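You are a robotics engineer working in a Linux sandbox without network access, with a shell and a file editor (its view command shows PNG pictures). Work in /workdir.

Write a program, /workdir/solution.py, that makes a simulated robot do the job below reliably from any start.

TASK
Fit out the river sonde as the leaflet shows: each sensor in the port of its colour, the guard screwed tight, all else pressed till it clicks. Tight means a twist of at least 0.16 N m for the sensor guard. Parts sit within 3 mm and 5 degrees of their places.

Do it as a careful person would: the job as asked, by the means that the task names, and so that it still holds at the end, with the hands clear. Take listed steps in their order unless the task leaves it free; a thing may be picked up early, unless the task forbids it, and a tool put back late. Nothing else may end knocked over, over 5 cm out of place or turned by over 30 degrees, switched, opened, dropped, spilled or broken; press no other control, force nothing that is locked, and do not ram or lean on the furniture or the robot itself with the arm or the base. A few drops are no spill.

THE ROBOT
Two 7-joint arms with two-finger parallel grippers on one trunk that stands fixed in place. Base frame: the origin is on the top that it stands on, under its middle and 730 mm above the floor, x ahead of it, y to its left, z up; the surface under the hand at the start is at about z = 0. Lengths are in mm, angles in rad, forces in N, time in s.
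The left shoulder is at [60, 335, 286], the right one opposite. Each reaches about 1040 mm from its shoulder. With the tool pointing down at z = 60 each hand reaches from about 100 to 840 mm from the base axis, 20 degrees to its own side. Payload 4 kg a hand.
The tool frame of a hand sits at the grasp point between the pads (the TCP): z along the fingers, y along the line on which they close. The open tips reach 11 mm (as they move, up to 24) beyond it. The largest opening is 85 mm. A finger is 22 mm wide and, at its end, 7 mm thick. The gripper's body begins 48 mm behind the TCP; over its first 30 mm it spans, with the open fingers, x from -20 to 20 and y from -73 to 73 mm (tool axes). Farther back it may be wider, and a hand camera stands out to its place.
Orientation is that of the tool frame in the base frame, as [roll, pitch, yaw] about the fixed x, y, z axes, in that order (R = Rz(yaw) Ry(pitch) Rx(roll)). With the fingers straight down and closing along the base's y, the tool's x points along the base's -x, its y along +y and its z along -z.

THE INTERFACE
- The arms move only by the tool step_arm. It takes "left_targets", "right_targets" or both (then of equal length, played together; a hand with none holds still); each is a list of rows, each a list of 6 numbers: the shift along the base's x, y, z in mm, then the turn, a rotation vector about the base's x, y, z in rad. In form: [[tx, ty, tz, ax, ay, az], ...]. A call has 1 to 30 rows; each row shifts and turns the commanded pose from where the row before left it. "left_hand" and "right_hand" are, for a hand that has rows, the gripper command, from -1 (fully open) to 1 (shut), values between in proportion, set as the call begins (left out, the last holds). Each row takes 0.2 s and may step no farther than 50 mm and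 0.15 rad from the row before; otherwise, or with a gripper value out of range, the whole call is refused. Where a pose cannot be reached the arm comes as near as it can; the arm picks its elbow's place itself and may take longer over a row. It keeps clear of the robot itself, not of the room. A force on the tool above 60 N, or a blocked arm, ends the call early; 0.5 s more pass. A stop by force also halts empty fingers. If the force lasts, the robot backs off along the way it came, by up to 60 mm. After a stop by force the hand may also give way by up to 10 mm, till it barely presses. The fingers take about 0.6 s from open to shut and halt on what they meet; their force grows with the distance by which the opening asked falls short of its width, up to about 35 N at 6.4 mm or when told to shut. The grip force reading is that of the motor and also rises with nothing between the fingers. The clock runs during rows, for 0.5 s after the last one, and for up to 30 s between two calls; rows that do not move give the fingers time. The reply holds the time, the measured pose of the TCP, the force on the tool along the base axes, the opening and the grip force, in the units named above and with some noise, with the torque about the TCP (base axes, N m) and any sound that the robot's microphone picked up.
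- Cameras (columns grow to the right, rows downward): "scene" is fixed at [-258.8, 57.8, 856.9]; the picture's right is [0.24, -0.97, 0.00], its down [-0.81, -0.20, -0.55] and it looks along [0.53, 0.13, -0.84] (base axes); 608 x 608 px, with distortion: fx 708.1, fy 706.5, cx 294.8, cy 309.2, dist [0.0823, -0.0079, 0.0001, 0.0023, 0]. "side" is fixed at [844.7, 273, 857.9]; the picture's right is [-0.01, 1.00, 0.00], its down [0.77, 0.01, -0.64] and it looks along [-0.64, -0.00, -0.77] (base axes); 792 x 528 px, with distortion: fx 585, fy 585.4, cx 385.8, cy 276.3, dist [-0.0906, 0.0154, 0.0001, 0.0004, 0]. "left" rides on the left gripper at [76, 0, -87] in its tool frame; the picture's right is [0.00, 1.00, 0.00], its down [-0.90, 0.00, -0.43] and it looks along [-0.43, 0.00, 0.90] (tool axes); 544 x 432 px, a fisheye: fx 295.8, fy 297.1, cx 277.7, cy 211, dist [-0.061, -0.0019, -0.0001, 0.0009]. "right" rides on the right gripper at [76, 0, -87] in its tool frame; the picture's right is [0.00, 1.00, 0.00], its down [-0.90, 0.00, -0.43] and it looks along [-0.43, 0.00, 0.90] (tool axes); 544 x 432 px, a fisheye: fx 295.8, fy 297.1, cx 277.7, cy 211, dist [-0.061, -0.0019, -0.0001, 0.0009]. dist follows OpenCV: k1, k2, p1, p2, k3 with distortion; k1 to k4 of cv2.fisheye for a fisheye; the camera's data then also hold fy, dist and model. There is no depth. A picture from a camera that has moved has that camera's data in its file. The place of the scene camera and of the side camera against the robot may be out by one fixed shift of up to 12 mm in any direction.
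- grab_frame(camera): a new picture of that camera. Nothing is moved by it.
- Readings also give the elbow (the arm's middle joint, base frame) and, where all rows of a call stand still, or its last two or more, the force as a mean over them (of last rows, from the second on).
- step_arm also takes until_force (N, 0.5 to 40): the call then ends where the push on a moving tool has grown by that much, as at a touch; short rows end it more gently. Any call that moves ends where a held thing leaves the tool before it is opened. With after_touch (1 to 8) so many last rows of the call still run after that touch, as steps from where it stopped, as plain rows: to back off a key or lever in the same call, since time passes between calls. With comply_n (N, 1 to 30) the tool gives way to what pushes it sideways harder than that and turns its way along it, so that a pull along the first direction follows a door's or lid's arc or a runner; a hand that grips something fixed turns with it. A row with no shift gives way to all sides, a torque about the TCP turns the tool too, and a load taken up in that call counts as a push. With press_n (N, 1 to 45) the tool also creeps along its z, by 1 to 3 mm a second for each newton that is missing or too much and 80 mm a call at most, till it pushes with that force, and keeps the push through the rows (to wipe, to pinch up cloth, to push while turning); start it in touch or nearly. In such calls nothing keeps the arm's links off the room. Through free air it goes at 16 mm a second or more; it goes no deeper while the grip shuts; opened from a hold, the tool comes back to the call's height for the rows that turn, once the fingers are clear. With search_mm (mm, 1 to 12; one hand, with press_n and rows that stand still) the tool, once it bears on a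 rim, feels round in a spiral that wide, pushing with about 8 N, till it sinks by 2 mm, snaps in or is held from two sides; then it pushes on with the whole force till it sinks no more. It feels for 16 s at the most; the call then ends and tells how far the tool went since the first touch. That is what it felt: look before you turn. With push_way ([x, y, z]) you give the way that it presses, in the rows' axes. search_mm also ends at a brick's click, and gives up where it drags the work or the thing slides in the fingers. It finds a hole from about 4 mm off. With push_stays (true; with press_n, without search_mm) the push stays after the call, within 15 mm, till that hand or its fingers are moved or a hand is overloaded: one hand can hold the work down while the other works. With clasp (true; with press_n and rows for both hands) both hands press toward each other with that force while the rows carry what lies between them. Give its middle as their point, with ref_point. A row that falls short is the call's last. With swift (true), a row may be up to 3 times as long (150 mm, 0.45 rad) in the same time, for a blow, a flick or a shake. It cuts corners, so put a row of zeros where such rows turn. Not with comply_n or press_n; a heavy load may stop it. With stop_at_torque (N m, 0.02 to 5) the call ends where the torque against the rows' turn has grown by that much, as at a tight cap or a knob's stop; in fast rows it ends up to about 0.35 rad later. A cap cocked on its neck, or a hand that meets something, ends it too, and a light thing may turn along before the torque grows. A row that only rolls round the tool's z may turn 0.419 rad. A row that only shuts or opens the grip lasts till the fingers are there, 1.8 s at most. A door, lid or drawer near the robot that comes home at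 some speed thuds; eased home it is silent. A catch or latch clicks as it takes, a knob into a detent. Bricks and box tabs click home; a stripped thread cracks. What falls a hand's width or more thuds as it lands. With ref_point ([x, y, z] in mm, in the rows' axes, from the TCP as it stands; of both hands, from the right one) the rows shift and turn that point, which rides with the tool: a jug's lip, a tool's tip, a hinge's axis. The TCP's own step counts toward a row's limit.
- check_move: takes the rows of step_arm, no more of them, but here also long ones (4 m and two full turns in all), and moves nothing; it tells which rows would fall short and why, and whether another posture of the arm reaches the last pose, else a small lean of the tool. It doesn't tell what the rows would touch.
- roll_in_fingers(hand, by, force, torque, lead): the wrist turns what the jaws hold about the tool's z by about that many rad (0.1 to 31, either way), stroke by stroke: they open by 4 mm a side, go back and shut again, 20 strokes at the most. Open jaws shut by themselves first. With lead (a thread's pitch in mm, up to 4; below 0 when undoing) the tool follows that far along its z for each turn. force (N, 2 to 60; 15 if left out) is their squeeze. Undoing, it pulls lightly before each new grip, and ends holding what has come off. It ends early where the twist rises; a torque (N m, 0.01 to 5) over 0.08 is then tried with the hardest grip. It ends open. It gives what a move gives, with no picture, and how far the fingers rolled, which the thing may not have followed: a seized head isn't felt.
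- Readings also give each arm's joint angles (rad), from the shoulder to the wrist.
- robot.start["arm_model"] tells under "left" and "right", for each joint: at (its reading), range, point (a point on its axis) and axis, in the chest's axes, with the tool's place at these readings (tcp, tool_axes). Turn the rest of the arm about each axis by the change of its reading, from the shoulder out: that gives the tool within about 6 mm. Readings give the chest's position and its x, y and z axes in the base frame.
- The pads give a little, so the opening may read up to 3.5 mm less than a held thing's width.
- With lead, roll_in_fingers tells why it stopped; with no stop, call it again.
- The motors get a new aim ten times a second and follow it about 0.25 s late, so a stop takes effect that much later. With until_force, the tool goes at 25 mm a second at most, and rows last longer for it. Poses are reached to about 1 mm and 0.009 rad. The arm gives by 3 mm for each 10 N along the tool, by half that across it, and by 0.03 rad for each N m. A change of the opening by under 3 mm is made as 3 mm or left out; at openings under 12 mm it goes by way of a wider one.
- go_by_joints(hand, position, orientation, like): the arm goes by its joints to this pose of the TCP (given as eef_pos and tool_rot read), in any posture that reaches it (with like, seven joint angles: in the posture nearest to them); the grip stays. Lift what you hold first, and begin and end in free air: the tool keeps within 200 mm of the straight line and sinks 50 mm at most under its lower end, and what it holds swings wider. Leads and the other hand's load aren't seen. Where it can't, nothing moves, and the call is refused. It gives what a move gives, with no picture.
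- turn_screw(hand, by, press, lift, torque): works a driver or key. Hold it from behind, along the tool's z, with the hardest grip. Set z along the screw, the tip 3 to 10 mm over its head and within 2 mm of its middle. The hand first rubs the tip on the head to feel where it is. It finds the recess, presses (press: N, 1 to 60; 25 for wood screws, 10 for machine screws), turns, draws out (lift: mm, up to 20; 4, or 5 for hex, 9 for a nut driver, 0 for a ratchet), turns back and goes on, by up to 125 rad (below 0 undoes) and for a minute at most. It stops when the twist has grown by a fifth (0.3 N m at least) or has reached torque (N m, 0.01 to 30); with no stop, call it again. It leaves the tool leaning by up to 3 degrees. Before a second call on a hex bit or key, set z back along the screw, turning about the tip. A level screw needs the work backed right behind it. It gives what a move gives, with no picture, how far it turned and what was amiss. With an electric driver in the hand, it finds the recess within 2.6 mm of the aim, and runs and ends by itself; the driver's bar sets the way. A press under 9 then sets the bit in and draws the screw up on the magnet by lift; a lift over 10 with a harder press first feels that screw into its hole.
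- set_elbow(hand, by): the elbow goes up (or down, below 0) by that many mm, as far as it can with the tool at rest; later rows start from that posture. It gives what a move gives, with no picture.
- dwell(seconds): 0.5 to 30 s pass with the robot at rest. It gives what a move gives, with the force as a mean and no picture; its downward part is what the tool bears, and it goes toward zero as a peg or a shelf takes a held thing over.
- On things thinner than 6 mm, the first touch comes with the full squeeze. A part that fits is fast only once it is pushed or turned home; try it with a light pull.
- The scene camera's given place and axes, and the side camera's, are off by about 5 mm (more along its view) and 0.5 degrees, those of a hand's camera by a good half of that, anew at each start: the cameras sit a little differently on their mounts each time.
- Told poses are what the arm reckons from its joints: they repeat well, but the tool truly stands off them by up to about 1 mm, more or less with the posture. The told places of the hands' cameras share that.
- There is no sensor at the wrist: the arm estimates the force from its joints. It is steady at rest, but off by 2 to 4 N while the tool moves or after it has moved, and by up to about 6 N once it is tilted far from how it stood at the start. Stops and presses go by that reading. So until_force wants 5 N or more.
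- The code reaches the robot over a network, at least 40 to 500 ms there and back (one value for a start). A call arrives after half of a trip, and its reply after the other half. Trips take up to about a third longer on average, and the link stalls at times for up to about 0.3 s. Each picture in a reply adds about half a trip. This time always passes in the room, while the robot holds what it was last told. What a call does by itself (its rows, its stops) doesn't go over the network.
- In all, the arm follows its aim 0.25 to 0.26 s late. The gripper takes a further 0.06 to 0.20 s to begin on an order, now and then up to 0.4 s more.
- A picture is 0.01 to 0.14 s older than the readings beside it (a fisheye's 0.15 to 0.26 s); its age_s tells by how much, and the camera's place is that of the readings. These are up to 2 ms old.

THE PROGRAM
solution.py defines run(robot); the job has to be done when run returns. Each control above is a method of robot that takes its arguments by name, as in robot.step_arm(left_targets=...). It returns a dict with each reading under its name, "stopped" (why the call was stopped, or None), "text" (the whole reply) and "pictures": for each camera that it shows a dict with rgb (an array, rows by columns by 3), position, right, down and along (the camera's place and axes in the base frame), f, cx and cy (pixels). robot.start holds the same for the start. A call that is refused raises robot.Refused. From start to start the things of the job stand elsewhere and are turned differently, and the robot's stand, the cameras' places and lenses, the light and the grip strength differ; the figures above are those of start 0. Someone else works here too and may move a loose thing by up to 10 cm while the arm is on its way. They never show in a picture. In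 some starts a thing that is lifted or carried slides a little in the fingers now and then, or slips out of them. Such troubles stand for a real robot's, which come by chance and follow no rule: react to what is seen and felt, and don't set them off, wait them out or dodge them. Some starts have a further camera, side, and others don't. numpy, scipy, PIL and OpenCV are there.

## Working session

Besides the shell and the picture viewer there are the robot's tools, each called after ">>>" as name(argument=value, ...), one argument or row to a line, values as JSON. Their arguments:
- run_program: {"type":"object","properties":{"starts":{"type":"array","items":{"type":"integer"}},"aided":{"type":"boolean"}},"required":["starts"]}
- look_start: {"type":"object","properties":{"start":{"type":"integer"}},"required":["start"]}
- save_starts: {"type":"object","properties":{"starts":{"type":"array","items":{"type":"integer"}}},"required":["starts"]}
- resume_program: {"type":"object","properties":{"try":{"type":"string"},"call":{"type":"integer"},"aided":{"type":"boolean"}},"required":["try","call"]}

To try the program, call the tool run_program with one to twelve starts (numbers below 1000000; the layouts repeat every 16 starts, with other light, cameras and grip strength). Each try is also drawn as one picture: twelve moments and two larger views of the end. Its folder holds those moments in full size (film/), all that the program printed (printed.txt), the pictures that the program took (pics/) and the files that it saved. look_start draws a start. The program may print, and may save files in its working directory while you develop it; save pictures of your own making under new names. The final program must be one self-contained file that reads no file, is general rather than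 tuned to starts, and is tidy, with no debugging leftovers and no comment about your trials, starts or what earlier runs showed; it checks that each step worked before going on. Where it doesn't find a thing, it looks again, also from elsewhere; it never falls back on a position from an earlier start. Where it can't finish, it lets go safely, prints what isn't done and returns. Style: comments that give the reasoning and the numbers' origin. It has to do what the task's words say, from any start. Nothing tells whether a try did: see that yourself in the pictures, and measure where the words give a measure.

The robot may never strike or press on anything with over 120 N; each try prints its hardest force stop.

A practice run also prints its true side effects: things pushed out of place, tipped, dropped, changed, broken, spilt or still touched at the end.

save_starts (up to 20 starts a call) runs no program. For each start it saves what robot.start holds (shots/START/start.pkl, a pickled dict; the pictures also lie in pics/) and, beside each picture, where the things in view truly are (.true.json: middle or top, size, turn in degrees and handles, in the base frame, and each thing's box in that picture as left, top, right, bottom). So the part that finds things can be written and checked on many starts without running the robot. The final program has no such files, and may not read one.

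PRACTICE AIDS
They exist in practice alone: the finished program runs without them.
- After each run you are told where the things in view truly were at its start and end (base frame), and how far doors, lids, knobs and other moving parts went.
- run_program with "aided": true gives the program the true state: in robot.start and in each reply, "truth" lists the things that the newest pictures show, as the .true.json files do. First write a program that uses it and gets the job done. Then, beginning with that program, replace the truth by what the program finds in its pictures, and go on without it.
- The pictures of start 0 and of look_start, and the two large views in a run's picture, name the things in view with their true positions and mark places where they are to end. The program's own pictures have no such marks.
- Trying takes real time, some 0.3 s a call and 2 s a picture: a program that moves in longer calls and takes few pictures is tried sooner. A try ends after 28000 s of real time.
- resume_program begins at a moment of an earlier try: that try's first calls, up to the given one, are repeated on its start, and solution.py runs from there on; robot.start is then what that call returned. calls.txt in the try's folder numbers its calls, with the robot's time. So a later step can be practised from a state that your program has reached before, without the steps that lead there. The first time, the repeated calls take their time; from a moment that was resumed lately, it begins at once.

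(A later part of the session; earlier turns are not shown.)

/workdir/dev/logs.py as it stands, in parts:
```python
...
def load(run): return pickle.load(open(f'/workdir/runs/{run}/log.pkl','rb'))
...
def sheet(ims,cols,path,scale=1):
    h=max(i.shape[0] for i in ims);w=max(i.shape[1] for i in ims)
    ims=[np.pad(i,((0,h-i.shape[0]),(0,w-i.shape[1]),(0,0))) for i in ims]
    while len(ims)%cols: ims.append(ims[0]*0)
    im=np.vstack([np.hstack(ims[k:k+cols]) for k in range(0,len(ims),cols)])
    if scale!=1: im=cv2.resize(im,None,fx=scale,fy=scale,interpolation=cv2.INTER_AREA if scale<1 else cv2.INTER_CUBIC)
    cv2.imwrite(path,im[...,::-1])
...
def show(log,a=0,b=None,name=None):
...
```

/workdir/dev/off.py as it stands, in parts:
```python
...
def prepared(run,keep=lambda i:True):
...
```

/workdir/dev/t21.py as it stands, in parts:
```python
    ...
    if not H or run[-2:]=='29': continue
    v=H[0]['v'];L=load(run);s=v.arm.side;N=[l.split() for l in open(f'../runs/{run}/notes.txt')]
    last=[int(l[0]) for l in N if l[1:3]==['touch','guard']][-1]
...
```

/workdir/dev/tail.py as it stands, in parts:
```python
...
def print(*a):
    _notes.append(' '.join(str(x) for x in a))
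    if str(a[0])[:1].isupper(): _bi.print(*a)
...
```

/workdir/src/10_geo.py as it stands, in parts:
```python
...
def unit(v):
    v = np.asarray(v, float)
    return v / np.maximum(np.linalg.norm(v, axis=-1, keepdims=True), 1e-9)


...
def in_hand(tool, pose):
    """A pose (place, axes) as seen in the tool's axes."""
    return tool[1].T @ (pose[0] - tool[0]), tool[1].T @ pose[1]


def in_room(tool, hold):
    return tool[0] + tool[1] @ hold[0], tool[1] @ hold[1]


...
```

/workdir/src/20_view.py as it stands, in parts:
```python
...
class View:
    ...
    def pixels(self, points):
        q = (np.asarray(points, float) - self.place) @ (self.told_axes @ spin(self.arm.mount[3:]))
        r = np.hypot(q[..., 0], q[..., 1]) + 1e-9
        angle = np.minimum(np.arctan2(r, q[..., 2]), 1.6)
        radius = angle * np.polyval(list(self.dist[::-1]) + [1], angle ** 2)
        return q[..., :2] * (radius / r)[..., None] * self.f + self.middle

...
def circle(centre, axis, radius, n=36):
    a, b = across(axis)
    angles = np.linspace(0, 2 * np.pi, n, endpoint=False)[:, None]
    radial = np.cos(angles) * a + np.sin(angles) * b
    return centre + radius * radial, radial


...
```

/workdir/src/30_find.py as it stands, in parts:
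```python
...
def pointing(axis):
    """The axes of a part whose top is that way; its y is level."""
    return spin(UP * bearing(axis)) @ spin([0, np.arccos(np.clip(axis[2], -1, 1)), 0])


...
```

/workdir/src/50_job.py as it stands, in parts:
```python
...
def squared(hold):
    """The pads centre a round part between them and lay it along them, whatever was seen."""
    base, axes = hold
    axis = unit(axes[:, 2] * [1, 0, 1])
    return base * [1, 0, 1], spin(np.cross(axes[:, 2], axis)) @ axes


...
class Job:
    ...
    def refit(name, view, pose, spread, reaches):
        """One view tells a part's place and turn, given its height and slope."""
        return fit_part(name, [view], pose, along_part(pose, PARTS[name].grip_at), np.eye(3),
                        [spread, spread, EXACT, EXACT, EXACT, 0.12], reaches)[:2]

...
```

>>> run_program(
  starts=[64,65,66,67,68,69,70,71,72,73,74,75],
)

```text
start 64: the program ran to its end; ended at 640 s after 275 calls; force stops 0; side effects: none; picture: runs/032_start64/film.png
truly, at the start (base frame, mm): pH sensor middle [385.0, 262.0, 47.0], turned -141.0 degrees; conductivity sensor middle [447.0, 312.0, 47.0], turned -141.0 degrees; optical sensor middle [354.0, 236.0, 47.0], turned -141.0 degrees; turbidity sensor middle [416.0, 287.0, 47.0], turned -141.0 degrees; sensor wiper middle [328.0, 205.0, 58.0], turned -141.0 degrees; sensor guard middle [242.0, -20.0, 29.0], turned 90.0 degrees; steel sinker middle [37.0, 138.0, 13.0], turned -8.0 degrees; sonde leaflet middle [530.0, -27.0, 133.0], turned -127.0 degrees; sensor holder middle [385.0, 262.0, 19.0], turned -141.0 degrees
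truly, at the end (base frame, mm): pH sensor middle [283.0, 129.0, 113.0], turned 104.0 degrees; conductivity sensor middle [267.0, 113.0, 113.0], turned 74.0 degrees; optical sensor middle [283.0, 98.0, 113.0], turned 179.0 degrees; turbidity sensor middle [298.0, 113.0, 113.0], turned -136.0 degrees; sensor wiper middle [288.0, 108.0, 124.0], turned -135.0 degrees; sensor guard middle [283.0, 113.0, 129.0], turned 45.0 degrees; steel sinker middle [283.0, 113.0, 195.0], turned -68.0 degrees; sensor holder middle [385.0, 262.0, 19.0], turned -141.0 degrees; sonde leaflet middle [530.0, -27.0, 133.0], turned -127.0 degrees
The sonde is fitted out.

start 65: the program ran to its end; ended at 601 s after 267 calls; force stops 0; side effects: none; picture: runs/032_start65/film.png
truly, at the start (base frame, mm): pH sensor middle [310.0, 187.0, 47.0], turned -68.0 degrees; conductivity sensor middle [280.0, 261.0, 47.0], turned -68.0 degrees; optical sensor middle [325.0, 150.0, 47.0], turned -68.0 degrees; turbidity sensor middle [295.0, 224.0, 47.0], turned -68.0 degrees; sensor wiper middle [347.0, 117.0, 58.0], turned -68.0 degrees; sensor guard middle [157.0, -95.0, 29.0], turned 34.0 degrees; steel sinker middle [374.0, -169.0, 13.0], turned 127.0 degrees; sensor holder middle [310.0, 187.0, 19.0], turned -68.0 degrees; sonde leaflet middle [572.0, 60.0, 133.0], turned -91.0 degrees; seal packet middle [590.0, 490.0, 20.0], turned -86.0 degrees
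truly, at the end (base frame, mm): pH sensor middle [259.0, 41.0, 113.0], turned -14.0 degrees; conductivity sensor middle [259.0, 19.0, 113.0], turned -166.0 degrees; optical sensor middle [281.0, 19.0, 113.0], turned -120.0 degrees; turbidity sensor middle [281.0, 41.0, 113.0], turned -90.0 degrees; sensor wiper middle [277.0, 30.0, 124.0], turned -91.0 degrees; sensor guard middle [270.0, 30.0, 129.0], turned 61.0 degrees; steel sinker middle [270.0, 30.0, 195.0], turned 113.0 degrees; sensor holder middle [310.0, 187.0, 19.0], turned -68.0 degrees; sonde leaflet middle [572.0, 60.0, 133.0], turned -91.0 degrees
The sonde is fitted out.

start 66: the program ran to its end; ended at 555 s after 263 calls; force stops 0; side effects: none; picture: runs/032_start66/film.png
truly, at the start (base frame, mm): pH sensor middle [234.0, 239.0, 47.0], turned -69.0 degrees; conductivity sensor middle [205.0, 314.0, 47.0], turned -69.0 degrees; optical sensor middle [248.0, 202.0, 47.0], turned -69.0 degrees; turbidity sensor middle [219.0, 276.0, 47.0], turned -69.0 degrees; sensor wiper middle [270.0, 168.0, 58.0], turned -69.0 degrees; sensor guard middle [85.0, -130.0, 29.0], turned 178.0 degrees; steel sinker middle [283.0, -187.0, 13.0], turned 151.0 degrees; sonde leaflet middle [485.0, -50.0, 133.0], turned -87.0 degrees; seal packet middle [540.0, 490.0, 20.0], turned -86.0 degrees; sensor holder middle [234.0, 239.0, 19.0], turned -69.0 degrees
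truly, at the end (base frame, mm): pH sensor middle [209.0, 41.0, 113.0], turned -17.0 degrees; conductivity sensor middle [209.0, 19.0, 113.0], turned 134.0 degrees; optical sensor middle [231.0, 19.0, 113.0], turned -106.0 degrees; turbidity sensor middle [231.0, 41.0, 113.0], turned -76.0 degrees; sensor wiper middle [227.0, 30.0, 124.0], turned -91.0 degrees; sensor guard middle [220.0, 30.0, 129.0], turned -136.0 degrees; steel sinker middle [220.0, 30.0, 195.0], turned 151.0 degrees; sonde leaflet middle [485.0, -50.0, 133.0], turned -87.0 degrees; sensor holder middle [234.0, 239.0, 19.0], turned -69.0 degrees
The sonde is fitted out.

start 67: the program ran to its end; ended at 610 s after 279 calls; force stops 0; side effects: none; picture: runs/032_start67/film.png
truly, at the start (base frame, mm): pH sensor middle [312.0, 111.0, 47.0], turned -64.0 degrees; conductivity sensor middle [277.0, 183.0, 47.0], turned -64.0 degrees; optical sensor middle [330.0, 75.0, 47.0], turned -64.0 degrees; turbidity sensor middle [295.0, 147.0, 47.0], turned -64.0 degrees; sensor wiper middle [354.0, 43.0, 58.0], turned -64.0 degrees; sensor guard middle [294.0, -291.0, 29.0], turned -119.0 degrees; steel sinker middle [68.0, -160.0, 13.0], turned 168.0 degrees; sonde leaflet middle [498.0, -172.0, 133.0], turned -87.0 degrees; sensor holder middle [312.0, 111.0, 19.0], turned -64.0 degrees; seal packet middle [540.0, 340.0, 20.0], turned -86.0 degrees
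truly, at the end (base frame, mm): pH sensor middle [209.0, -109.0, 113.0], turned -30.0 degrees; conductivity sensor middle [209.0, -131.0, 113.0], turned 165.0 degrees; optical sensor middle [231.0, -131.0, 113.0], turned -120.0 degrees; turbidity sensor middle [231.0, -109.0, 113.0], turned -91.0 degrees; sensor wiper middle [227.0, -120.0, 124.0], turned -90.0 degrees; sensor guard middle [220.0, -120.0, 129.0], turned 60.0 degrees; steel sinker middle [220.0, -120.0, 195.0], turned -102.0 degrees; sonde leaflet middle [498.0, -172.0, 133.0], turned -87.0 degrees; sensor holder middle [312.0, 111.0, 19.0], turned -64.0 degrees
The sonde is fitted out.

start 68: the program ran to its end; ended at 677 s after 293 calls; force stops 0; side effects: none; picture: runs/032_start68/film.png
truly, at the start (base frame, mm): pH sensor middle [239.0, 145.0, 47.0], turned -117.0 degrees; conductivity sensor middle [276.0, 217.0, 47.0], turned -117.0 degrees; optical sensor middle [221.0, 110.0, 47.0], turned -117.0 degrees; turbidity sensor middle [258.0, 181.0, 47.0], turned -117.0 degrees; sensor wiper middle [210.0, 71.0, 58.0], turned -117.0 degrees; sensor guard middle [220.0, -146.0, 29.0], turned 52.0 degrees; steel sinker middle [419.0, -123.0, 13.0], turned -40.0 degrees; sonde leaflet middle [583.0, 12.0, 133.0], turned -92.0 degrees; sensor holder middle [239.0, 145.0, 19.0], turned -117.0 degrees; seal packet middle [640.0, 540.0, 20.0], turned -86.0 degrees
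truly, at the end (base frame, mm): pH sensor middle [309.0, 91.0, 113.0], turned -47.0 degrees; conductivity sensor middle [309.0, 69.0, 113.0], turned -76.0 degrees; optical sensor middle [331.0, 69.0, 113.0], turned 149.0 degrees; turbidity sensor middle [331.0, 91.0, 113.0], turned -107.0 degrees; sensor wiper middle [327.0, 80.0, 124.0], turned -91.0 degrees; sensor guard middle [320.0, 80.0, 129.0], turned 61.0 degrees; steel sinker middle [320.0, 80.0, 195.0], turned -40.0 degrees; sensor holder middle [239.0, 146.0, 19.0], turned -117.0 degrees; sonde leaflet middle [583.0, 12.0, 133.0], turned -92.0 degrees
The sonde is fitted out.

start 69: the program ran to its end; ended at 598 s after 273 calls; force stops 0; side effects: none; picture: runs/032_start69/film.png
truly, at the start (base frame, mm): pH sensor middle [196.0, 330.0, 47.0], turned -98.0 degrees; conductivity sensor middle [207.0, 409.0, 47.0], turned -98.0 degrees; optical sensor middle [190.0, 290.0, 47.0], turned -98.0 degrees; turbidity sensor middle [201.0, 370.0, 47.0], turned -98.0 degrees; sensor wiper middle [192.0, 250.0, 58.0], turned -98.0 degrees; sensor guard middle [184.0, -26.0, 29.0], turned -178.0 degrees; steel sinker middle [198.0, -129.0, 13.0], turned -156.0 degrees; sonde leaflet middle [438.0, 183.0, 133.0], turned -79.0 degrees; seal packet middle [540.0, 540.0, 20.0], turned -86.0 degrees; sensor holder middle [196.0, 330.0, 19.0], turned -98.0 degrees
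truly, at the end (base frame, mm): pH sensor middle [209.0, 91.0, 113.0], turned 28.0 degrees; conductivity sensor middle [209.0, 69.0, 113.0], turned -138.0 degrees; optical sensor middle [231.0, 69.0, 113.0], turned -167.0 degrees; turbidity sensor middle [231.0, 91.0, 113.0], turned 57.0 degrees; sensor wiper middle [227.0, 79.0, 124.0], turned -95.0 degrees; sensor guard middle [220.0, 80.0, 129.0], turned -60.0 degrees; steel sinker middle [220.0, 80.0, 195.0], turned -156.0 degrees; sonde leaflet middle [438.0, 183.0, 133.0], turned -79.0 degrees; sensor holder middle [195.0, 330.0, 19.0], turned -98.0 degrees
The sonde is fitted out.

start 70: the program ran to its end; ended at 808 s after 411 calls; force stops 0; side effects: none; picture: runs/032_start70/film.png
truly, at the start (base frame, mm): pH sensor middle [489.0, 184.0, 47.0], turned -157.0 degrees; conductivity sensor middle [563.0, 215.0, 47.0], turned -157.0 degrees; optical sensor middle [452.0, 168.0, 47.0], turned -157.0 degrees; turbidity sensor middle [526.0, 199.0, 47.0], turned -157.0 degrees; sensor wiper middle [419.0, 145.0, 58.0], turned -157.0 degrees; sensor guard middle [262.0, -18.0, 29.0], turned -148.0 degrees; steel sinker middle [130.0, 156.0, 13.0], turned -123.0 degrees; sonde leaflet middle [436.0, -134.0, 133.0], turned -138.0 degrees; sensor holder middle [489.0, 184.0, 19.0], turned -157.0 degrees
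truly, at the end (base frame, mm): pH sensor middle [283.0, 129.0, 113.0], turned 104.0 degrees; conductivity sensor middle [267.0, 113.0, 113.0], turned -148.0 degrees; optical sensor middle [283.0, 98.0, 114.0], turned 132.0 degrees; turbidity sensor middle [298.0, 113.0, 113.0], turned -136.0 degrees; sensor wiper middle [288.0, 108.0, 124.0], turned -135.0 degrees; sensor guard middle [283.0, 113.0, 129.0], turned 68.0 degrees; steel sinker middle [283.0, 113.0, 195.0], turned 177.0 degrees; sonde leaflet middle [436.0, -134.0, 133.0], turned -138.0 degrees; sensor holder middle [489.0, 183.0, 19.0], turned -157.0 degrees
Trouble: the guard does not go in
Trouble: the part slipped out of the left hand
The sonde is fitted out.

start 71: the program ran to its end; ended at 575 s after 267 calls; force stops 0; side effects: none; picture: runs/032_start71/film.png
truly, at the start (base frame, mm): pH sensor middle [400.0, 317.0, 47.0], turned -70.0 degrees; conductivity sensor middle [373.0, 392.0, 47.0], turned -70.0 degrees; optical sensor middle [414.0, 280.0, 47.0], turned -70.0 degrees; turbidity sensor middle [387.0, 355.0, 47.0], turned -70.0 degrees; sensor wiper middle [436.0, 245.0, 58.0], turned -70.0 degrees; sensor guard middle [445.0, 26.0, 29.0], turned 85.0 degrees; steel sinker middle [379.0, -150.0, 13.0], turned 121.0 degrees; sonde leaflet middle [615.0, 41.0, 133.0], turned -88.0 degrees; sensor holder middle [400.0, 317.0, 19.0], turned -70.0 degrees; seal packet middle [640.0, 540.0, 20.0], turned -86.0 degrees
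truly, at the end (base frame, mm): pH sensor middle [309.0, 91.0, 113.0], turned 163.0 degrees; conductivity sensor middle [309.0, 69.0, 113.0], turned 118.0 degrees; optical sensor middle [331.0, 69.0, 113.0], turned -62.0 degrees; turbidity sensor middle [331.0, 91.0, 113.0], turned -92.0 degrees; sensor wiper middle [327.0, 80.0, 124.0], turned -90.0 degrees; sensor guard middle [320.0, 80.0, 129.0], turned 75.0 degrees; steel sinker middle [320.0, 80.0, 195.0], turned -150.0 degrees; sonde leaflet middle [615.0, 41.0, 133.0], turned -88.0 degrees; sensor holder middle [400.0, 317.0, 19.0], turned -70.0 degrees
The sonde is fitted out.

start 72: the program ran to its end; ended at 640 s after 307 calls; force stops 0; side effects: none; picture: runs/032_start72/film.png
truly, at the start (base frame, mm): pH sensor middle [325.0, 231.0, 47.0], turned -167.0 degrees; conductivity sensor middle [403.0, 249.0, 47.0], turned -167.0 degrees; optical sensor middle [286.0, 222.0, 47.0], turned -167.0 degrees; turbidity sensor middle [364.0, 240.0, 47.0], turned -167.0 degrees; sensor wiper middle [249.0, 205.0, 58.0], turned -167.0 degrees; sensor guard middle [197.0, -21.0, 29.0], turned -89.0 degrees; steel sinker middle [72.0, 148.0, 13.0], turned -16.0 degrees; sonde leaflet middle [444.0, -77.0, 133.0], turned -138.0 degrees; sensor holder middle [325.0, 231.0, 19.0], turned -167.0 degrees
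truly, at the end (base frame, mm): pH sensor middle [283.0, 129.0, 113.0], turned 107.0 degrees; conductivity sensor middle [267.0, 113.0, 113.0], turned 153.0 degrees; optical sensor middle [283.0, 98.0, 113.0], turned -164.0 degrees; turbidity sensor middle [298.0, 113.0, 113.0], turned -134.0 degrees; sensor wiper middle [288.0, 108.0, 124.0], turned -136.0 degrees; sensor guard middle [283.0, 113.0, 129.0], turned 30.0 degrees; steel sinker middle [283.0, 113.0, 195.0], turned -61.0 degrees; sensor holder middle [325.0, 231.0, 19.0], turned -167.0 degrees; sonde leaflet middle [444.0, -77.0, 133.0], turned -138.0 degrees
The sonde is fitted out.

start 73: the program ran to its end; ended at 560 s after 249 calls; force stops 0; side effects: none; picture: runs/032_start73/film.png
truly, at the start (base frame, mm): pH sensor middle [130.0, 141.0, 47.0], turned -68.0 degrees; conductivity sensor middle [100.0, 215.0, 47.0], turned -68.0 degrees; optical sensor middle [146.0, 104.0, 47.0], turned -68.0 degrees; turbidity sensor middle [115.0, 178.0, 47.0], turned -68.0 degrees; sensor wiper middle [168.0, 71.0, 58.0], turned -68.0 degrees; sensor guard middle [270.0, 122.0, 29.0], turned -77.0 degrees; steel sinker middle [280.0, -152.0, 13.0], turned -69.0 degrees; sonde leaflet middle [508.0, -10.0, 133.0], turned -95.0 degrees; seal packet middle [540.0, 440.0, 20.0], turned -86.0 degrees
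truly, at the end (base frame, mm): pH sensor middle [209.0, -9.0, 113.0], turned -7.0 degrees; conductivity sensor middle [209.0, -31.0, 113.0], turned 56.0 degrees; optical sensor middle [231.0, -31.0, 113.0], turned -120.0 degrees; turbidity sensor middle [231.0, -9.0, 113.0], turned -78.0 degrees; sensor wiper middle [227.0, -20.0, 124.0], turned -90.0 degrees; sensor guard middle [220.0, -20.0, 129.0], turned -61.0 degrees; steel sinker middle [220.0, -20.0, 195.0], turned -70.0 degrees; sensor holder middle [130.0, 141.0, 19.0], turned -68.0 degrees; sonde leaflet middle [508.0, -10.0, 133.0], turned -95.0 degrees
The sonde is fitted out.

start 74: the program ran to its end; ended at 746 s after 299 calls; force stops 0; side effects: none; picture: runs/032_start74/film.png
truly, at the start (base frame, mm): pH sensor middle [304.0, 349.0, 47.0], turned -123.0 degrees; conductivity sensor middle [348.0, 416.0, 47.0], turned -123.0 degrees; optical sensor middle [283.0, 315.0, 47.0], turned -123.0 degrees; turbidity sensor middle [326.0, 383.0, 47.0], turned -123.0 degrees; sensor wiper middle [268.0, 277.0, 58.0], turned -123.0 degrees; sensor guard middle [191.0, 36.0, 29.0], turned -31.0 degrees; steel sinker middle [294.0, -250.0, 13.0], turned -57.0 degrees; sonde leaflet middle [500.0, 58.0, 133.0], turned -93.0 degrees; seal packet middle [590.0, 590.0, 20.0], turned -86.0 degrees; sensor holder middle [304.0, 349.0, 19.0], turned -123.0 degrees
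truly, at the end (base frame, mm): pH sensor middle [259.0, 141.0, 113.0], turned 151.0 degrees; conductivity sensor middle [259.0, 119.0, 113.0], turned 92.0 degrees; optical sensor middle [281.0, 119.0, 113.0], turned -133.0 degrees; turbidity sensor middle [281.0, 141.0, 113.0], turned 107.0 degrees; sensor wiper middle [277.0, 130.0, 124.0], turned -89.0 degrees; sensor guard middle [270.0, 130.0, 129.0], turned -75.0 degrees; steel sinker middle [270.0, 130.0, 195.0], turned 33.0 degrees; sonde leaflet middle [500.0, 58.0, 133.0], turned -93.0 degrees; sensor holder middle [304.0, 349.0, 19.0], turned -122.0 degrees
The sonde is fitted out.

start 75: the program ran to its end; ended at 574 s after 258 calls; force stops 0; side effects: none; picture: runs/032_start75/film.png
truly, at the start (base frame, mm): pH sensor middle [272.0, 249.0, 47.0], turned -60.0 degrees; conductivity sensor middle [233.0, 318.0, 47.0], turned -60.0 degrees; optical sensor middle [292.0, 214.0, 47.0], turned -60.0 degrees; turbidity sensor middle [253.0, 283.0, 47.0], turned -60.0 degrees; sensor wiper middle [319.0, 183.0, 58.0], turned -60.0 degrees; sensor guard middle [251.0, -297.0, 29.0], turned 179.0 degrees; steel sinker middle [237.0, -72.0, 13.0], turned 128.0 degrees; seal packet middle [590.0, 490.0, 20.0], turned -86.0 degrees; sonde leaflet middle [573.0, 58.0, 133.0], turned -91.0 degrees; sensor holder middle [272.0, 249.0, 19.0], turned -60.0 degrees
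truly, at the end (base frame, mm): pH sensor middle [259.0, 41.0, 113.0], turned -15.0 degrees; conductivity sensor middle [259.0, 19.0, 113.0], turned -120.0 degrees; optical sensor middle [281.0, 19.0, 113.0], turned -120.0 degrees; turbidity sensor middle [281.0, 41.0, 113.0], turned -91.0 degrees; sensor wiper middle [277.0, 30.0, 124.0], turned -90.0 degrees; sensor guard middle [270.0, 30.0, 129.0], turned 60.0 degrees; steel sinker middle [270.0, 30.0, 195.0], turned -171.0 degrees; sensor holder middle [272.0, 249.0, 19.0], turned -60.0 degrees; sonde leaflet middle [573.0, 58.0, 133.0], turned -91.0 degrees
The sonde is fitted out.
```

```bash
cd /workdir/runs; cut -c1-150 032_start70/notes.txt; echo; grep wiper 032_start69/notes.txt
```

```text
46 stock holder 0.82 [487. 183.   0.]
46 stock guard 0.65 [206. -51.  29.]
46 stock sinker 0.94 [129. 155.  -0.]
50 sight yellow 1 0.98 [452.1 167.9   7. ]
53 close yellow right 0.79 True 0.0 12.0
65 hold yellow 0.8 [ 0.3  0.4 -0.1] [-0.  -0.3 -0. ]
73 touch yellow 1.2 [0. 0.] False
74 push yellow -0.0 True
82 sight red 1 0.9 [526.2 199.2   7. ]
85 close red left 0.64 True 0.0 12.0
97 hold red 0.77 [ 0.4 -0.4  0.9] [-0.  -0.2 -0. ]
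105 touch red 2.4 [0. 0.] False
106 push red 1.2 True
112 sight blue 1 0.92 [488.9 183.8   7. ]
115 close blue left 0.84 True 0.0 12.0
124 hold blue 0.65 [-0.  -0.3  0.5] [ 0.   0.1 -0. ]
129 touch blue 2.0 [0. 0.] False
130 push blue 0.7 True
136 sight green 1 0.9 [562.7 214.9   7. ]
139 close green left 0.97 True 0.17 12.0
152 hold green 0.74 [0.4 0.  0.1] [ 0.  -0.2  0. ]
160 touch green 2.9 [0. 0.] False
161 push green 1.7 True
167 sight wiper 1 0.97 [415.1 152.5   7. ]
170 close wiper left 0.82 True 0.0 14.0
180 hold wiper 0.66 [-0.2 -0.  -0.6] [-0.   0.  -0.4]
185 touch wiper 0.9 [0. 0.] False
186 push wiper -0.6 True
192 sight guard 1 0.98 [210.1 -50.2  29. ]
195 close guard left 1.0 True 0.24 58.0
206 hold guard 0.55 [ 3.1 -1.2 -0.3] [-0.  -0.2 -0. ]
212 touch guard 68.9 [0. 0.] False
215 hold guard 0.53 [ 6.  -1.4 -2.2] [-0.  -3.1 -0. ]
221 touch guard 67.2 [0. 0.] False
224 hold guard 0.55 [ 8.6 -1.5  0.5] [-0.  -5.1 -0. ]
230 touch guard 69.4 [1.6 0. ] False
233 hold guard 0.52 [10.4 -1.5  3.5] [-0.  -6.3 -0. ]
239 touch guard 71.5 [-1.6  0. ] False
242 hold guard 0.52 [14.  -1.5 -2.3] [-0. -8. -0.]
247 touch guard 65.2 [0.  1.6] False
250 hold guard 0.54 [15.4 -1.4 -0. ] [-0.  -9.3 -0. ]
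256 touch guard 67.4 [ 0.  -1.6] False
259 hold guard 0.51 [17.2 -1.2  1.8] [ -0.  -11.5  -0. ]
264 touch guard 69.3 [3.2 0. ] False
267 hold guard 0.51 [17.2 -1.2  1.7] [ -0.  -11.6  -0. ]
273 touch guard 67.7 [-3.2  0. ] False
276 hold guard 0.51 [21.7 -0.9  3. ] [ -0.  -14.9  -0. ]
280 touch guard 68.2 [1.6 1.6] False
283 hold guard 0.51 [21.7 -0.8  3. ] [ -0. -15.  -0.]
289 touch guard 67.8 [-1.6 -1.6] False
292 hold guard 0.5 [23.6 -0.6  3.6] [ -0.  -16.3  -0. ]
298 touch guard 64.9 [ 1.6 -1.6] False
301 hold guard 0.51 [21.7 -0.4  2.8] [ -0.  -16.2  -0. ]
307 touch guard 64.9 [-1.6  1.6] False
310 hold guard 0.52 [20.7 -0.6  5.2] [ -0.  -15.2  -0. ]
316 touch guard 73.9 [4.8 0. ] False
319 hold guard 0.48 [17.1 -0.6  1.5] [ -0.  -13.1  -0. ]
325 touch guard 63.9 [-4.8  0. ] False
326 Trouble: the guard does not go in
329 Trouble: the part slipped out of the left hand
344 stock holder 0.72 [489. 183.   0.]
344 stock sinker 0.95 [129. 157.  -0.]
344 far guard 0.83 [284. 112.  98.]
357 near guard 0.68 [283.  112.8 135.2] [0. 0. 1.]
364 roll None
365 roll the twist at the wrist rose to the torque asked for
367 tight stopped in row 7 (left hand): the torque grew by the amount asked; the commanded pose is now the measured one [0.2, -0.11, -0.25]
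371 guard 0.6 [283.  113.1  68.3]
379 sight sinker 1 0.89 [130.2 156.3   0. ]
382 close sinker right 0.97 True 0.0 58.0
391 hold sinker 0.82 [-0.   0.2  0.3] [-0.  -0.3 -0. ]
399 touch sinker 1.6 [0. 0.] False
400 push sinker 1.3 False
409 press sinker -0.2 True
411 The sonde is fitted out.

161 sight wiper 1 0.97 [185.1 252.    7. ]
165 sight wiper 1 0.9 [182.9 252.4   7. ]
168 close wiper right 0.95 True 0.0 14.0
177 hold wiper 0.77 [ 0.1 -0.   0. ] [-0.  -0.2 -0.1]
183 touch wiper 1.2 [0. 0.] False
184 push wiper 0.6 False
193 press wiper 0.2 True
```

```bash
cd /workdir/runs; for d in 032_start*; do echo $d $(grep -E "^[0-9]+ (touch|push|press)" $d/notes.txt | awk '{printf "%s%s:%s%s ", substr($2,1,2), substr($3,1,2), $4, ($NF=="True"?"*":"")}' | cut -c1-330); done
```

```text
032_start64 toye:2.2 puye:0.9* tore:1.8 pure:0.7* tobl:1.9 publ:0.8* togr:2.1 pugr:0.9* towi:1.4 puwi:-0.2* togu:0.8 tosi:1.4 pusi:1.1 prsi:-0.4*
032_start65 toye:1.8 puye:0.6* tore:2.4 pure:1.2* tobl:1.9 publ:0.7* togr:1.0 pugr:-0.2* towi:1.5 puwi:0.2* togu:0.9 tosi:2.0 pusi:2.0 prsi:-0.1*
032_start66 toye:1.1 puye:-0.2* tore:1.4 pure:0.5* tobl:1.5 publ:0.4* togr:2.8 pugr:1.6* towi:1.3 puwi:0.2* togu:0.4 tosi:1.8 pusi:1.8 prsi:-0.2*
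032_start67 toye:1.7 puye:0.5* tore:0.7 pure:-0.5* tobl:0.7 publ:-0.4* togr:2.2 pugr:1.9 towi:1.4 puwi:1.0 prwi:-0.1* togu:11.8 togu:0.7 tosi:1.6 pusi:1.4 prsi:0.0*
032_start68 toye:1.8 puye:0.5* tore:0.9 pure:0.6 prre:0.0* tobl:1.5 publ:1.2 prbl:0.1* togr:2.8 pugr:1.4* towi:0.9 puwi:0.9 prwi:0.2* togu:1.1 tosi:1.6 pusi:1.5 prsi:-0.1*
032_start69 toye:1.6 puye:0.2* tore:1.5 pure:0.6* tobl:1.8 publ:0.6* togr:1.8 pugr:0.4* towi:1.2 puwi:0.6 prwi:0.2* togu:0.7 tosi:2.0 pusi:2.0 prsi:-0.2*
032_start70 toye:1.2 puye:-0.0* tore:2.4 pure:1.2* tobl:2.0 publ:0.7* togr:2.9 pugr:1.7* towi:0.9 puwi:-0.6* togu:68.9 togu:67.2 togu:69.4 togu:71.5 togu:65.2 togu:67.4 togu:69.3 togu:67.7 togu:68.2 togu:67.8 togu:64.9 togu:64.9 togu:73.9 togu:63.9 tosi:1.6 pusi:1.3 prsi:-0.2*
032_start71 toye:1.7 puye:0.5* tore:1.8 pure:0.7* tobl:1.8 publ:0.8* togr:2.0 pugr:0.8* towi:2.6 puwi:1.3* togu:0.9 tosi:1.9 pusi:1.9 prsi:-0.3*
032_start72 toye:0.3 puye:0.1 prye:0.5* tore:1.6 pure:0.3* tobl:-0.6 publ:-0.8 prbl:0.4* togr:1.2 pugr:0.8 prgr:0.6* towi:0.8 puwi:0.5 prwi:0.5* togu:0.2 tosi:2.7 pusi:2.3 prsi:0.3*
032_start73 toye:1.9 puye:0.8* tore:2.2 pure:0.7* tobl:2.3 publ:1.0* togr:1.3 pugr:0.1* towi:0.3 puwi:-1.1* togu:1.0 tosi:2.0 pusi:1.9 prsi:0.0*
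032_start74 toye:2.0 puye:0.8* tore:2.3 pure:1.7 prre:0.5* tobl:3.0 publ:1.7* togr:1.3 pugr:0.1* towi:1.3 puwi:1.2 prwi:0.2* togu:1.7 tosi:2.2 pusi:2.1 prsi:0.0*
032_start75 toye:1.6 puye:0.4* tore:2.2 pure:1.0* tobl:1.3 publ:0.2* togr:1.9 pugr:0.7* towi:1.7 puwi:0.5* togu:0.4 tosi:1.6 pusi:1.5 prsi:0.0*
```

```bash
cd /workdir/dev; export OMP_NUM_THREADS=1; python3 - <<'EOF'
from logs import *
L=load('032_start70'); show(L,188,232); show(L,322,331)
P={i:r['pictures'][k['camera']]['rgb'] for i,(n,k,r) in enumerate(L) if n=='grab_frame' and 'pictures' in r}
sheet([P[i] for i in (192,195,206,215,233,301)],3,'/workdir/dev/o.png')
EOF
```

```text
188 l (2, [-0.1, 0.1, 70.0])  -> (348.6, [282.0, 113.5, 252.5], 'F', [0.5, -0.7, 1.3], 'w', 30.4)   
190 l (27, [-23.4, -133.9, -138.8]) {'left_hand': -1.0} -> (355.7, [259.4, -21.4, 113.2], 'F', [1.1, -0.6, -0.7], 'w', 84.8)   
191 l (1, [0.0, 0.0, 0.0])  -> (356.6, [259.6, -21.3, 113.4], 'F', [1.3, -0.5, -0.4], 'w', 84.8)   
192 look left
193 l (1, [3.0, 2.6, -25.0]) {'left_hand': -1.0} -> (362.0, [263.2, -18.3, 89.0], 'F', [0.1, 1.2, -0.2], 'w', 84.8)   
194 l (1, [0.0, 0.0, 0.0])  -> (363.6, [262.1, -18.1, 87.6], 'F', [0.6, 0.2, 0.9], 'w', 84.8)   
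195 look left
196 l (11, [0.0, 0.0, -54.6]) {'until_force': 8.0} -> (366.8, [262.6, -18.5, 32.7], 'F', [0.7, 0.1, -0.9], 'w', 84.8)   
197 l (2, [-0.5, 0.4, 0.3])  -> (367.8, [262.1, -18.2, 33.6], 'F', [0.1, 0.1, -1.1], 'w', 84.8)   
198 l (3, [0.0, 0.0, 0.0]) {'left_hand': 1.0} -> (369.4, [262.4, -18.3, 33.8], 'F', [-0.2, 0.3, -0.5], 'w', 58.0)   
199 l (10, [0.0, 0.0, 150.0])  -> (372.1, [262.4, -17.9, 184.4], 'F', [-0.7, -0.6, 0.3], 'w', 58.0)   
201 l (30, [-26.9, 109.0, 116.3])  -> (379.1, [235.3, 90.6, 299.4], 'F', [-1.1, 0.1, -0.1], 'w', 58.0)   
202 l (30, [-42.9, 38.1, 0.0])  -> (385.7, [192.5, 129.1, 299.8], 'F', [-1.6, 0.2, -0.3], 'w', 58.0)   
203 l (30, [93.3, -12.5, 0.0])  -> (392.4, [285.7, 115.8, 299.9], 'F', [-2.2, 0.8, 3.0], 'w', 58.0)   
204 l (4, [0.0, 0.0, -33.9])  -> (393.8, [285.7, 115.4, 265.5], 'F', [-1.3, 1.2, 1.7], 'w', 57.2)   
205 l (1, [0.0, 0.0, 0.0])  -> (394.7, [285.8, 115.5, 265.7], 'F', [-1.3, 1.1, 1.9], 'w', 57.2)   
206 look left
207 l (2, [2.0, 3.4, 0.7])  -> (396.9, [287.8, 118.9, 266.5], 'F', [-1.0, -1.4, 2.2], 'w', 57.2)   
208 l (2, [0.0, -0.0, -0.0])  -> (398.0, [288.1, 118.2, 266.6], 'F', [-1.5, -1.9, 1.5], 'w', 57.2)   
209 l (2, [-0.1, 0.3, -0.1])  -> (399.1, [288.0, 118.3, 266.6], 'F', [-1.5, -1.7, 1.5], 'w', 57.2)   
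210 l (24, [0.0, 0.0, -115.2]) {'until_force': 8.0} -> (402.8, [287.3, 119.0, 204.3], 'F', [-1.0, 0.9, 4.2], 'w', 57.2)  stopped in row 15 (left hand): the force on the tool changed by as muc 
211 l (1, [-0.0, -0.1, 5.0])  -> (403.6, [287.5, 118.8, 209.5], 'F', [-1.9, 1.0, 2.6], 'w', 57.2)   
212 l (12, [0.0, 1.6, -57.7]) {'until_force': 8.0} -> (404.9, [287.3, 119.5, 204.4], 'F', [-2.1, 1.8, 4.4], 'w', 57.2)  stopped in row 3 (left hand): the force on the tool changed by as much 
213 l (5, [0.0, 0.0, 62.1])  -> (406.6, [287.6, 119.4, 266.4], 'F', [-1.5, 1.4, 3.1], 'w', 57.2)   
214 l (1, [0.0, 0.0, 0.0])  -> (407.4, [287.6, 119.4, 266.0], 'F', [-1.5, 1.6, 3.1], 'w', 57.2)   
215 look left
216 l (2, [0.2, -0.9, 2.8])  -> (409.6, [287.7, 117.8, 269.5], 'F', [-1.4, -1.5, 0.4], 'w', 57.2)   
217 l (2, [0.1, 0.4, -0.4])  -> (410.6, [288.2, 118.2, 268.9], 'F', [-0.7, -2.2, 3.1], 'w', 57.2)   
218 l (2, [-0.2, 0.1, -0.0])  -> (411.7, [288.2, 118.3, 268.8], 'F', [-0.6, -2.1, 2.8], 'w', 57.2)   
219 l (24, [0.0, 0.0, -115.0]) {'until_force': 8.0} -> (415.4, [288.0, 118.8, 204.6], 'F', [-0.8, 1.7, 4.0], 'w', 57.2)  stopped in row 15 (left hand): the force on the tool changed by as muc 
220 l (1, [0.1, -0.0, 5.0])  -> (416.2, [288.0, 118.3, 209.1], 'F', [0.3, 0.6, 1.4], 'w', 57.2)   
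221 l (12, [-0.6, 0.3, -55.9]) {'until_force': 8.0} -> (417.5, [287.5, 118.3, 205.0], 'F', [0.7, 0.4, 2.8], 'w', 57.2)  stopped in row 3 (left hand): the force on the tool changed by as much 
222 l (5, [0.0, 0.0, 63.8])  -> (419.1, [288.1, 118.8, 269.1], 'F', [-1.2, -1.9, 1.3], 'w', 57.2)   
223 l (1, [0.0, 0.0, 0.0])  -> (420.0, [288.1, 118.6, 269.1], 'F', [-1.3, -0.8, 2.2], 'w', 57.2)   
224 look left
225 l (2, [-0.7, -1.1, -2.6])  -> (422.1, [286.9, 116.8, 266.8], 'F', [-1.0, -1.1, 3.4], 'w', 57.2)   
226 l (2, [0.3, 0.4, -0.2])  -> (423.1, [286.7, 116.7, 266.3], 'F', [-1.5, -1.2, 4.1], 'w', 57.2)   
227 l (2, [0.3, 0.3, 0.1])  -> (424.1, [287.8, 117.5, 266.2], 'F', [-1.9, -0.9, 2.4], 'w', 57.2)   
228 l (23, [0.0, 0.0, -114.7]) {'until_force': 8.0} -> (427.7, [287.5, 118.2, 205.0], 'F', [-1.6, 1.3, 3.3], 'w', 57.2)  stopped in row 15 (left hand): the force on the tool changed by as muc 
229 l (1, [0.0, 0.0, 5.0])  -> (428.6, [287.5, 118.4, 209.4], 'F', [-2.0, -1.2, 1.2], 'w', 57.2)   
230 l (12, [-0.2, -0.3, -58.5]) {'until_force': 8.0} -> (429.9, [287.2, 118.1, 205.0], 'F', [-0.8, 1.1, 4.2], 'w', 57.2)  stopped in row 3 (left hand): the force on the tool changed by as much 
231 l (5, [0.0, 0.0, 61.6])  -> (431.5, [287.3, 118.2, 267.0], 'F', [-0.9, 0.7, 0.5], 'w', 57.2)   
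322 l (2, [-0.0, 0.2, -0.0])  -> (555.2, [289.8, 122.9, 268.1], 'F', [-0.1, 1.7, 1.8], 'w', 56.4)   
323 l (24, [0.0, 0.0, -115.1]) {'until_force': 8.0} -> (559.2, [289.3, 121.3, 200.8], 'F', [-1.3, -1.2, 3.2], 'w', 56.4)  stopped in row 16 (left hand): the force on the tool changed by as muc 
324 l (1, [0.0, -0.2, 5.0])  -> (560.0, [289.7, 121.9, 205.1], 'F', [0.5, -2.9, 1.8], 'w', 56.4)   
325 l (11, [-0.2, 2.6, -53.7]) {'until_force': 8.0} -> (561.5, [289.3, 121.2, 200.9], 'F', [1.3, -1.8, 3.3], 'w', 56.4)  stopped in row 3 (left hand): the force on the tool changed by as much 
326 l (5, [0.0, 0.0, 67.1])  -> (563.1, [289.5, 123.3, 267.5], 'F', [-0.6, 1.1, 2.0], 'w', 56.4)   
327 l (2, [0.2, 2.1, 22.0])  -> (564.2, [290.1, 125.6, 289.8], 'F', [-1.5, 1.7, 0.4], 'w', 56.4)   
329 l (30, [-33.3, -56.4, 10.0])  -> (567.7, [263.5, 103.7, 299.5], 'F', [-0.5, 0.5, 2.7], 'w', 3.2)  stopped in row 13 (left hand): the held thing left the tool; the comma 
330 l (3, [0.0, 0.0, 0.0]) {'left_hand': -1.0} -> (569.5, [263.3, 103.5, 299.7], 'F', [-1.2, 1.5, 3.0], 'w', 85.2)   
```

View /workdir/dev/o.png

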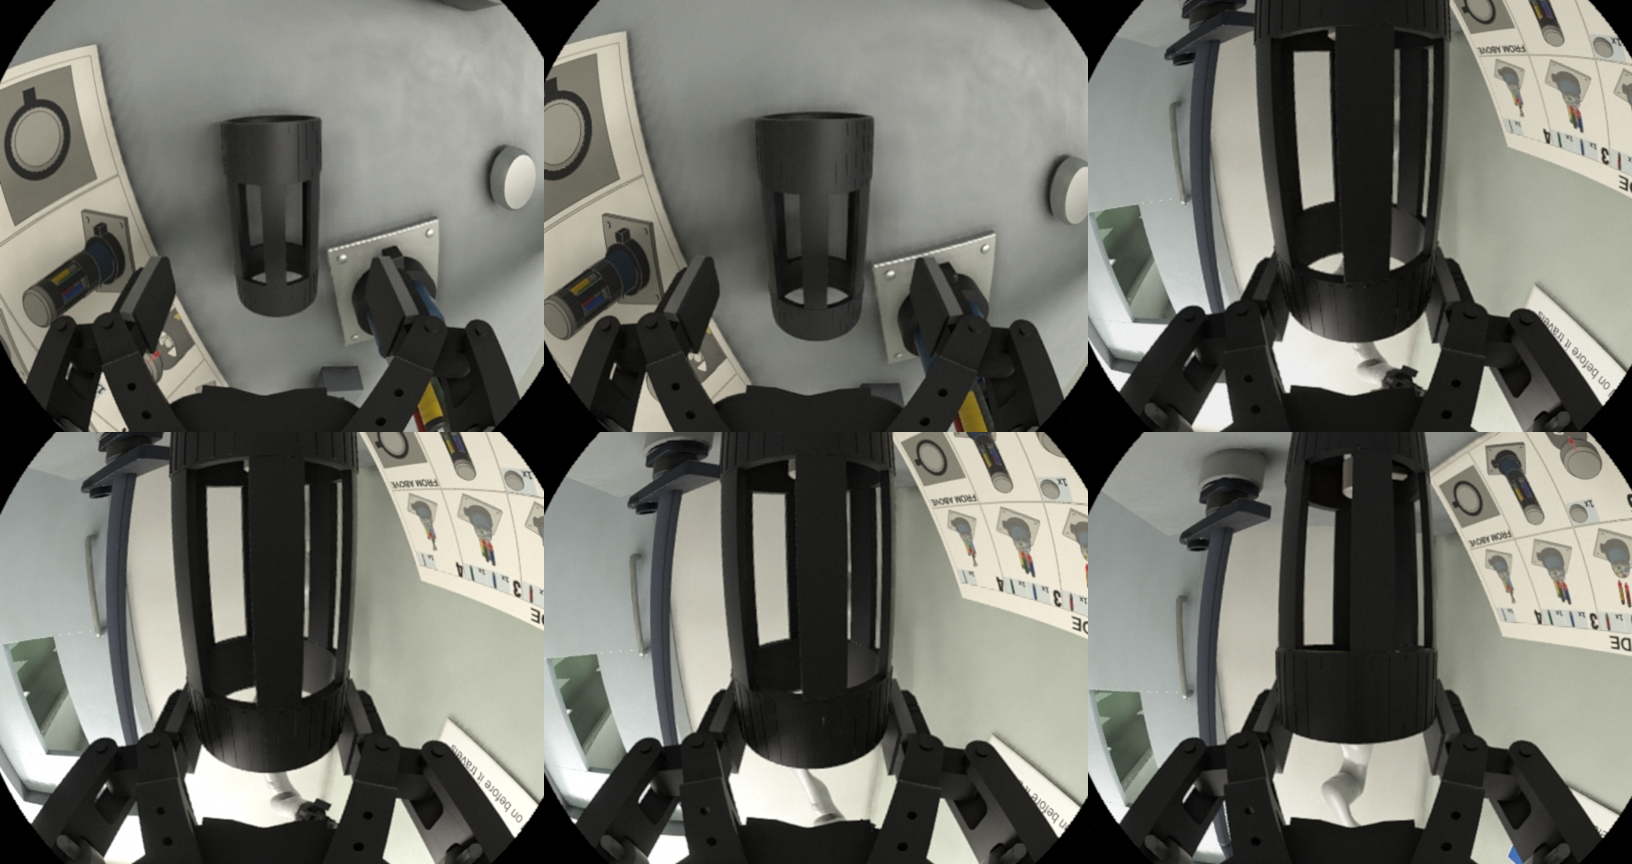

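```bash
cd /workdir/dev; export OMP_NUM_THREADS=1; grep -H -E "close guard|hold guard|touch guard" ../runs/032*/notes.txt ../runs/025*/notes.txt | grep -v start70 | sed 's/..\/runs\///; s/.notes.txt//' | awk '{printf "%s ", $0; if ($2=="touch") print ""}' | sed 's/0[0-9][0-9]_start[0-9]*://2g' | cut -c1-190; cat > t37.py <<'EOF'
from off import *
import re
def case(run,extra=()):
    N=[l.split(None,3) for l in open(f'/workdir/runs/{run}/notes.txt')]
    H=[int(l[0]) for l in N if l[1:3]==['hold','guard']];c=[int(l[0]) for l in N if l[1:3]==['close','guard']][0]
    s=[l for l in N if l[1:3]==['sight','guard'] and int(l[0])<c][-1]
    L,V,J=prepared(run,lambda i:i in H+[c,int(s[0])])
    W=[v for v in V if v.i in [int(s[0]),c]];side=W[0].arm.side
    g=[i for i in range(c,H[0]) if L[i][1].get(side+'_hand')==1.0][0]
    r=L[g-1][2];tool=(np.array(r[side+'_eef_pos']),Rot.from_euler('xyz',r[side+'_tool_rot']).as_matrix())
    base=np.array(re.search(r'\[(.*?)\]',s[3]).group(1).split(),float)
    ax=S.unit(np.cross(tool[1][:,1],S.UP));ax*=np.sign(ax@(tool[0]-base))
    p=S.Job.refit('guard',W[1],(base,S.pointing(ax)),2,(4,3,2))[1]
    return [v for v in V if v.i in H],S.squared(S.in_hand(tool,p))
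def overlay(v,hold):
    b,R=S.in_room(v.tool,hold);im=v.raw.copy();im=np.clip((im/255.)**.55*255,0,255).astype(np.uint8)
    for z in (0,30,98,122):
        for p in v.pixels(S.circle(b+z*R[:,2],R[:,2],29,90)[0]): cv2.circle(im,tuple(p.round().astype(int).tolist()),1,(255,0,255),-1)
    return im
if __name__=='__main__':
    ims=[]
    V,h=case('032_start70');ims+=[overlay(v,h) for v in V[:2]+V[-1:]];print(h)
    for r in sys.argv[1:]:
        V,h=case(r);ims.append(overlay(V[0],h))
    sheet(ims,3,'/workdir/dev/o.png')
EOF
python3 t37.py 032_start64 032_start72 025_start54
```

```text
032_start64:200 close guard left 0.95 True 0.0 58.0 213 hold guard 1.0 [ 0.1  0.3 -0. ] [-0.   0.1  0. ] 218 touch guard 0.8 [0. 0.] False 
032_start65:194 close guard left 1.0 True 0.0 58.0 209 hold guard 1.0 [0.4 0.1 0.1] [ 0.  -0.7  0. ] 215 touch guard 0.9 [0. 0.] False 
032_start66:188 close guard left 0.98 True 0.3 58.0 202 hold guard 0.99 [ 1.3 -0.1 -0.7] [-0.  -1.5 -0. ] 209 touch guard 0.4 [0. 0.] False 
032_start67:194 close guard left 1.0 True 0.0 58.0 209 hold guard 1.0 [ 0.7 -0.2  0.3] [-0.  -0.2 -0. ] 217 touch guard 11.8 [0. 0.] False 
032_start67:220 hold guard 0.97 [-3.9 -0.2 -2.7] [-0.  -0.7 -0. ] 223 touch guard 0.7 [0. 0.] False 
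032_start68:223 close guard left 0.66 True 0.0 58.0 233 hold guard 1.0 [1.6 0.4 0. ] [ 0. -0.  0.] 241 touch guard 1.1 [0. 0.] False 
032_start69:201 close guard right 1.0 True 0.0 58.0 211 hold guard 1.0 [ 0.2 -0.4 -0.4] [ 0.  -0.3  0. ] 214 touch guard 0.7 [0. 0.] False 
032_start71:199 close guard left 0.98 True 0.0 58.0 212 hold guard 1.0 [ 0.1 -0.  -0.1] [ 0. -0.  0.] 215 touch guard 0.9 [0. 0.] False 
032_start72:223 close guard left 0.97 True 0.0 58.0 238 hold guard 1.0 [0.6 0.5 0.1] [ 0.   0.5 -0. ] 246 touch guard 0.2 [0. 0.] False 
032_start73:177 close guard right 1.0 True 0.0 58.0 191 hold guard 1.0 [ 0.3 -0.   0. ] [-0.   0.1  0. ] 194 touch guard 1.0 [0. 0.] False 
032_start74:219 close guard right 0.9 True 0.0 58.0 233 hold guard 1.0 [-0.1  0.3 -0.4] [-0.  0.  0.] 241 touch guard 1.7 [0. 0.] False 
032_start75:194 close guard left 1.0 True 0.0 58.0 207 hold guard 0.99 [-2.1  0.3  0.8] [-0.   0.4  0. ] 211 touch guard 0.4 [0. 0.] False 
025_start52:211 close guard left 1.0 True 0.0 58.0 225 hold guard 1.0 [0.7 0.  0. ] [-0.   0.1  0. ] 231 touch guard 0.7 [0. 0.] False 
025_start53:567 close guard right 1.0 True 0.24 58.0 583 hold guard 0.99 [-6.  -0.2  0.7] [-0.  -0.1 -0. ] 591 touch guard 0.9 [0. 0.] False 
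025_start54:189 close guard left 0.92 True 0.24 58.0 202 hold guard 1.0 [-0.6  0.   0. ] [ 0.  -0.1  0. ] 207 touch guard 0.8 [0. 0.] False 
025_start55:210 close guard left 0.95 True 0.0 58.0 221 hold guard 1.0 [ 0.5 -0.5 -0.1] [-0.  -0.6 -0. ] 229 touch guard 0.8 [0. 0.] False 
025_start56:230 close guard left 0.97 True 0.0 58.0 241 hold guard 1.0 [-0.1  0.2  0. ] [ 0.   0.3 -0. ] 247 touch guard 0.8 [0. 0.] False 
025_start57:197 close guard right 0.98 True 0.0 58.0 209 hold guard 1.0 [-0.3 -0.  -0.4] [ 0.  -0.3  0. ] 217 touch guard 0.7 [0. 0.] False 
025_start58:239 close guard right 1.0 True 0.0 58.0 253 hold guard 0.99 [ 0.4  0.3 -0.9] [-0.  -0.3 -0. ] 261 touch guard 1.1 [0. 0.] False 
025_start59:217 close guard left 0.77 True 0.0 58.0 232 hold guard 1.0 [-0.4  0.2 -0.2] [ 0.  -0.3  0. ] 235 touch guard 0.9 [0. 0.] False 
025_start60:206 close guard left 0.66 True 0.0 58.0 220 hold guard 0.97 [-0.3  0.3  0.1] [ 0.   0.9 -0. ] 227 touch guard -0.6 [0. 0.] False 
025_start61:215 close guard right 0.92 True 0.0 58.0 224 hold guard 1.0 [-0.4  0.5 -0.3] [-0.  -0.2 -0. ] 232 touch guard 1.0 [0. 0.] False 
025_start62:227 close guard left 0.97 True 0.3 58.0 243 hold guard 0.83 [-3.1 -1.1  1.1] [-0.   2.6  0. ] 253 touch guard 10.7 [0. 0.] False 
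025_start62:256 hold guard 1.0 [-0.2  0.1 -0. ] [-0.  2.  0.] 264 touch guard 0.9 [0. 0.] False 
(array([60.81, -0.  ,  7.58]), array([[-0.05, -0.  , -1.  ],
       [-0.  ,  1.  ,  0.  ],
       [ 1.  ,  0.  , -0.05]]))
```

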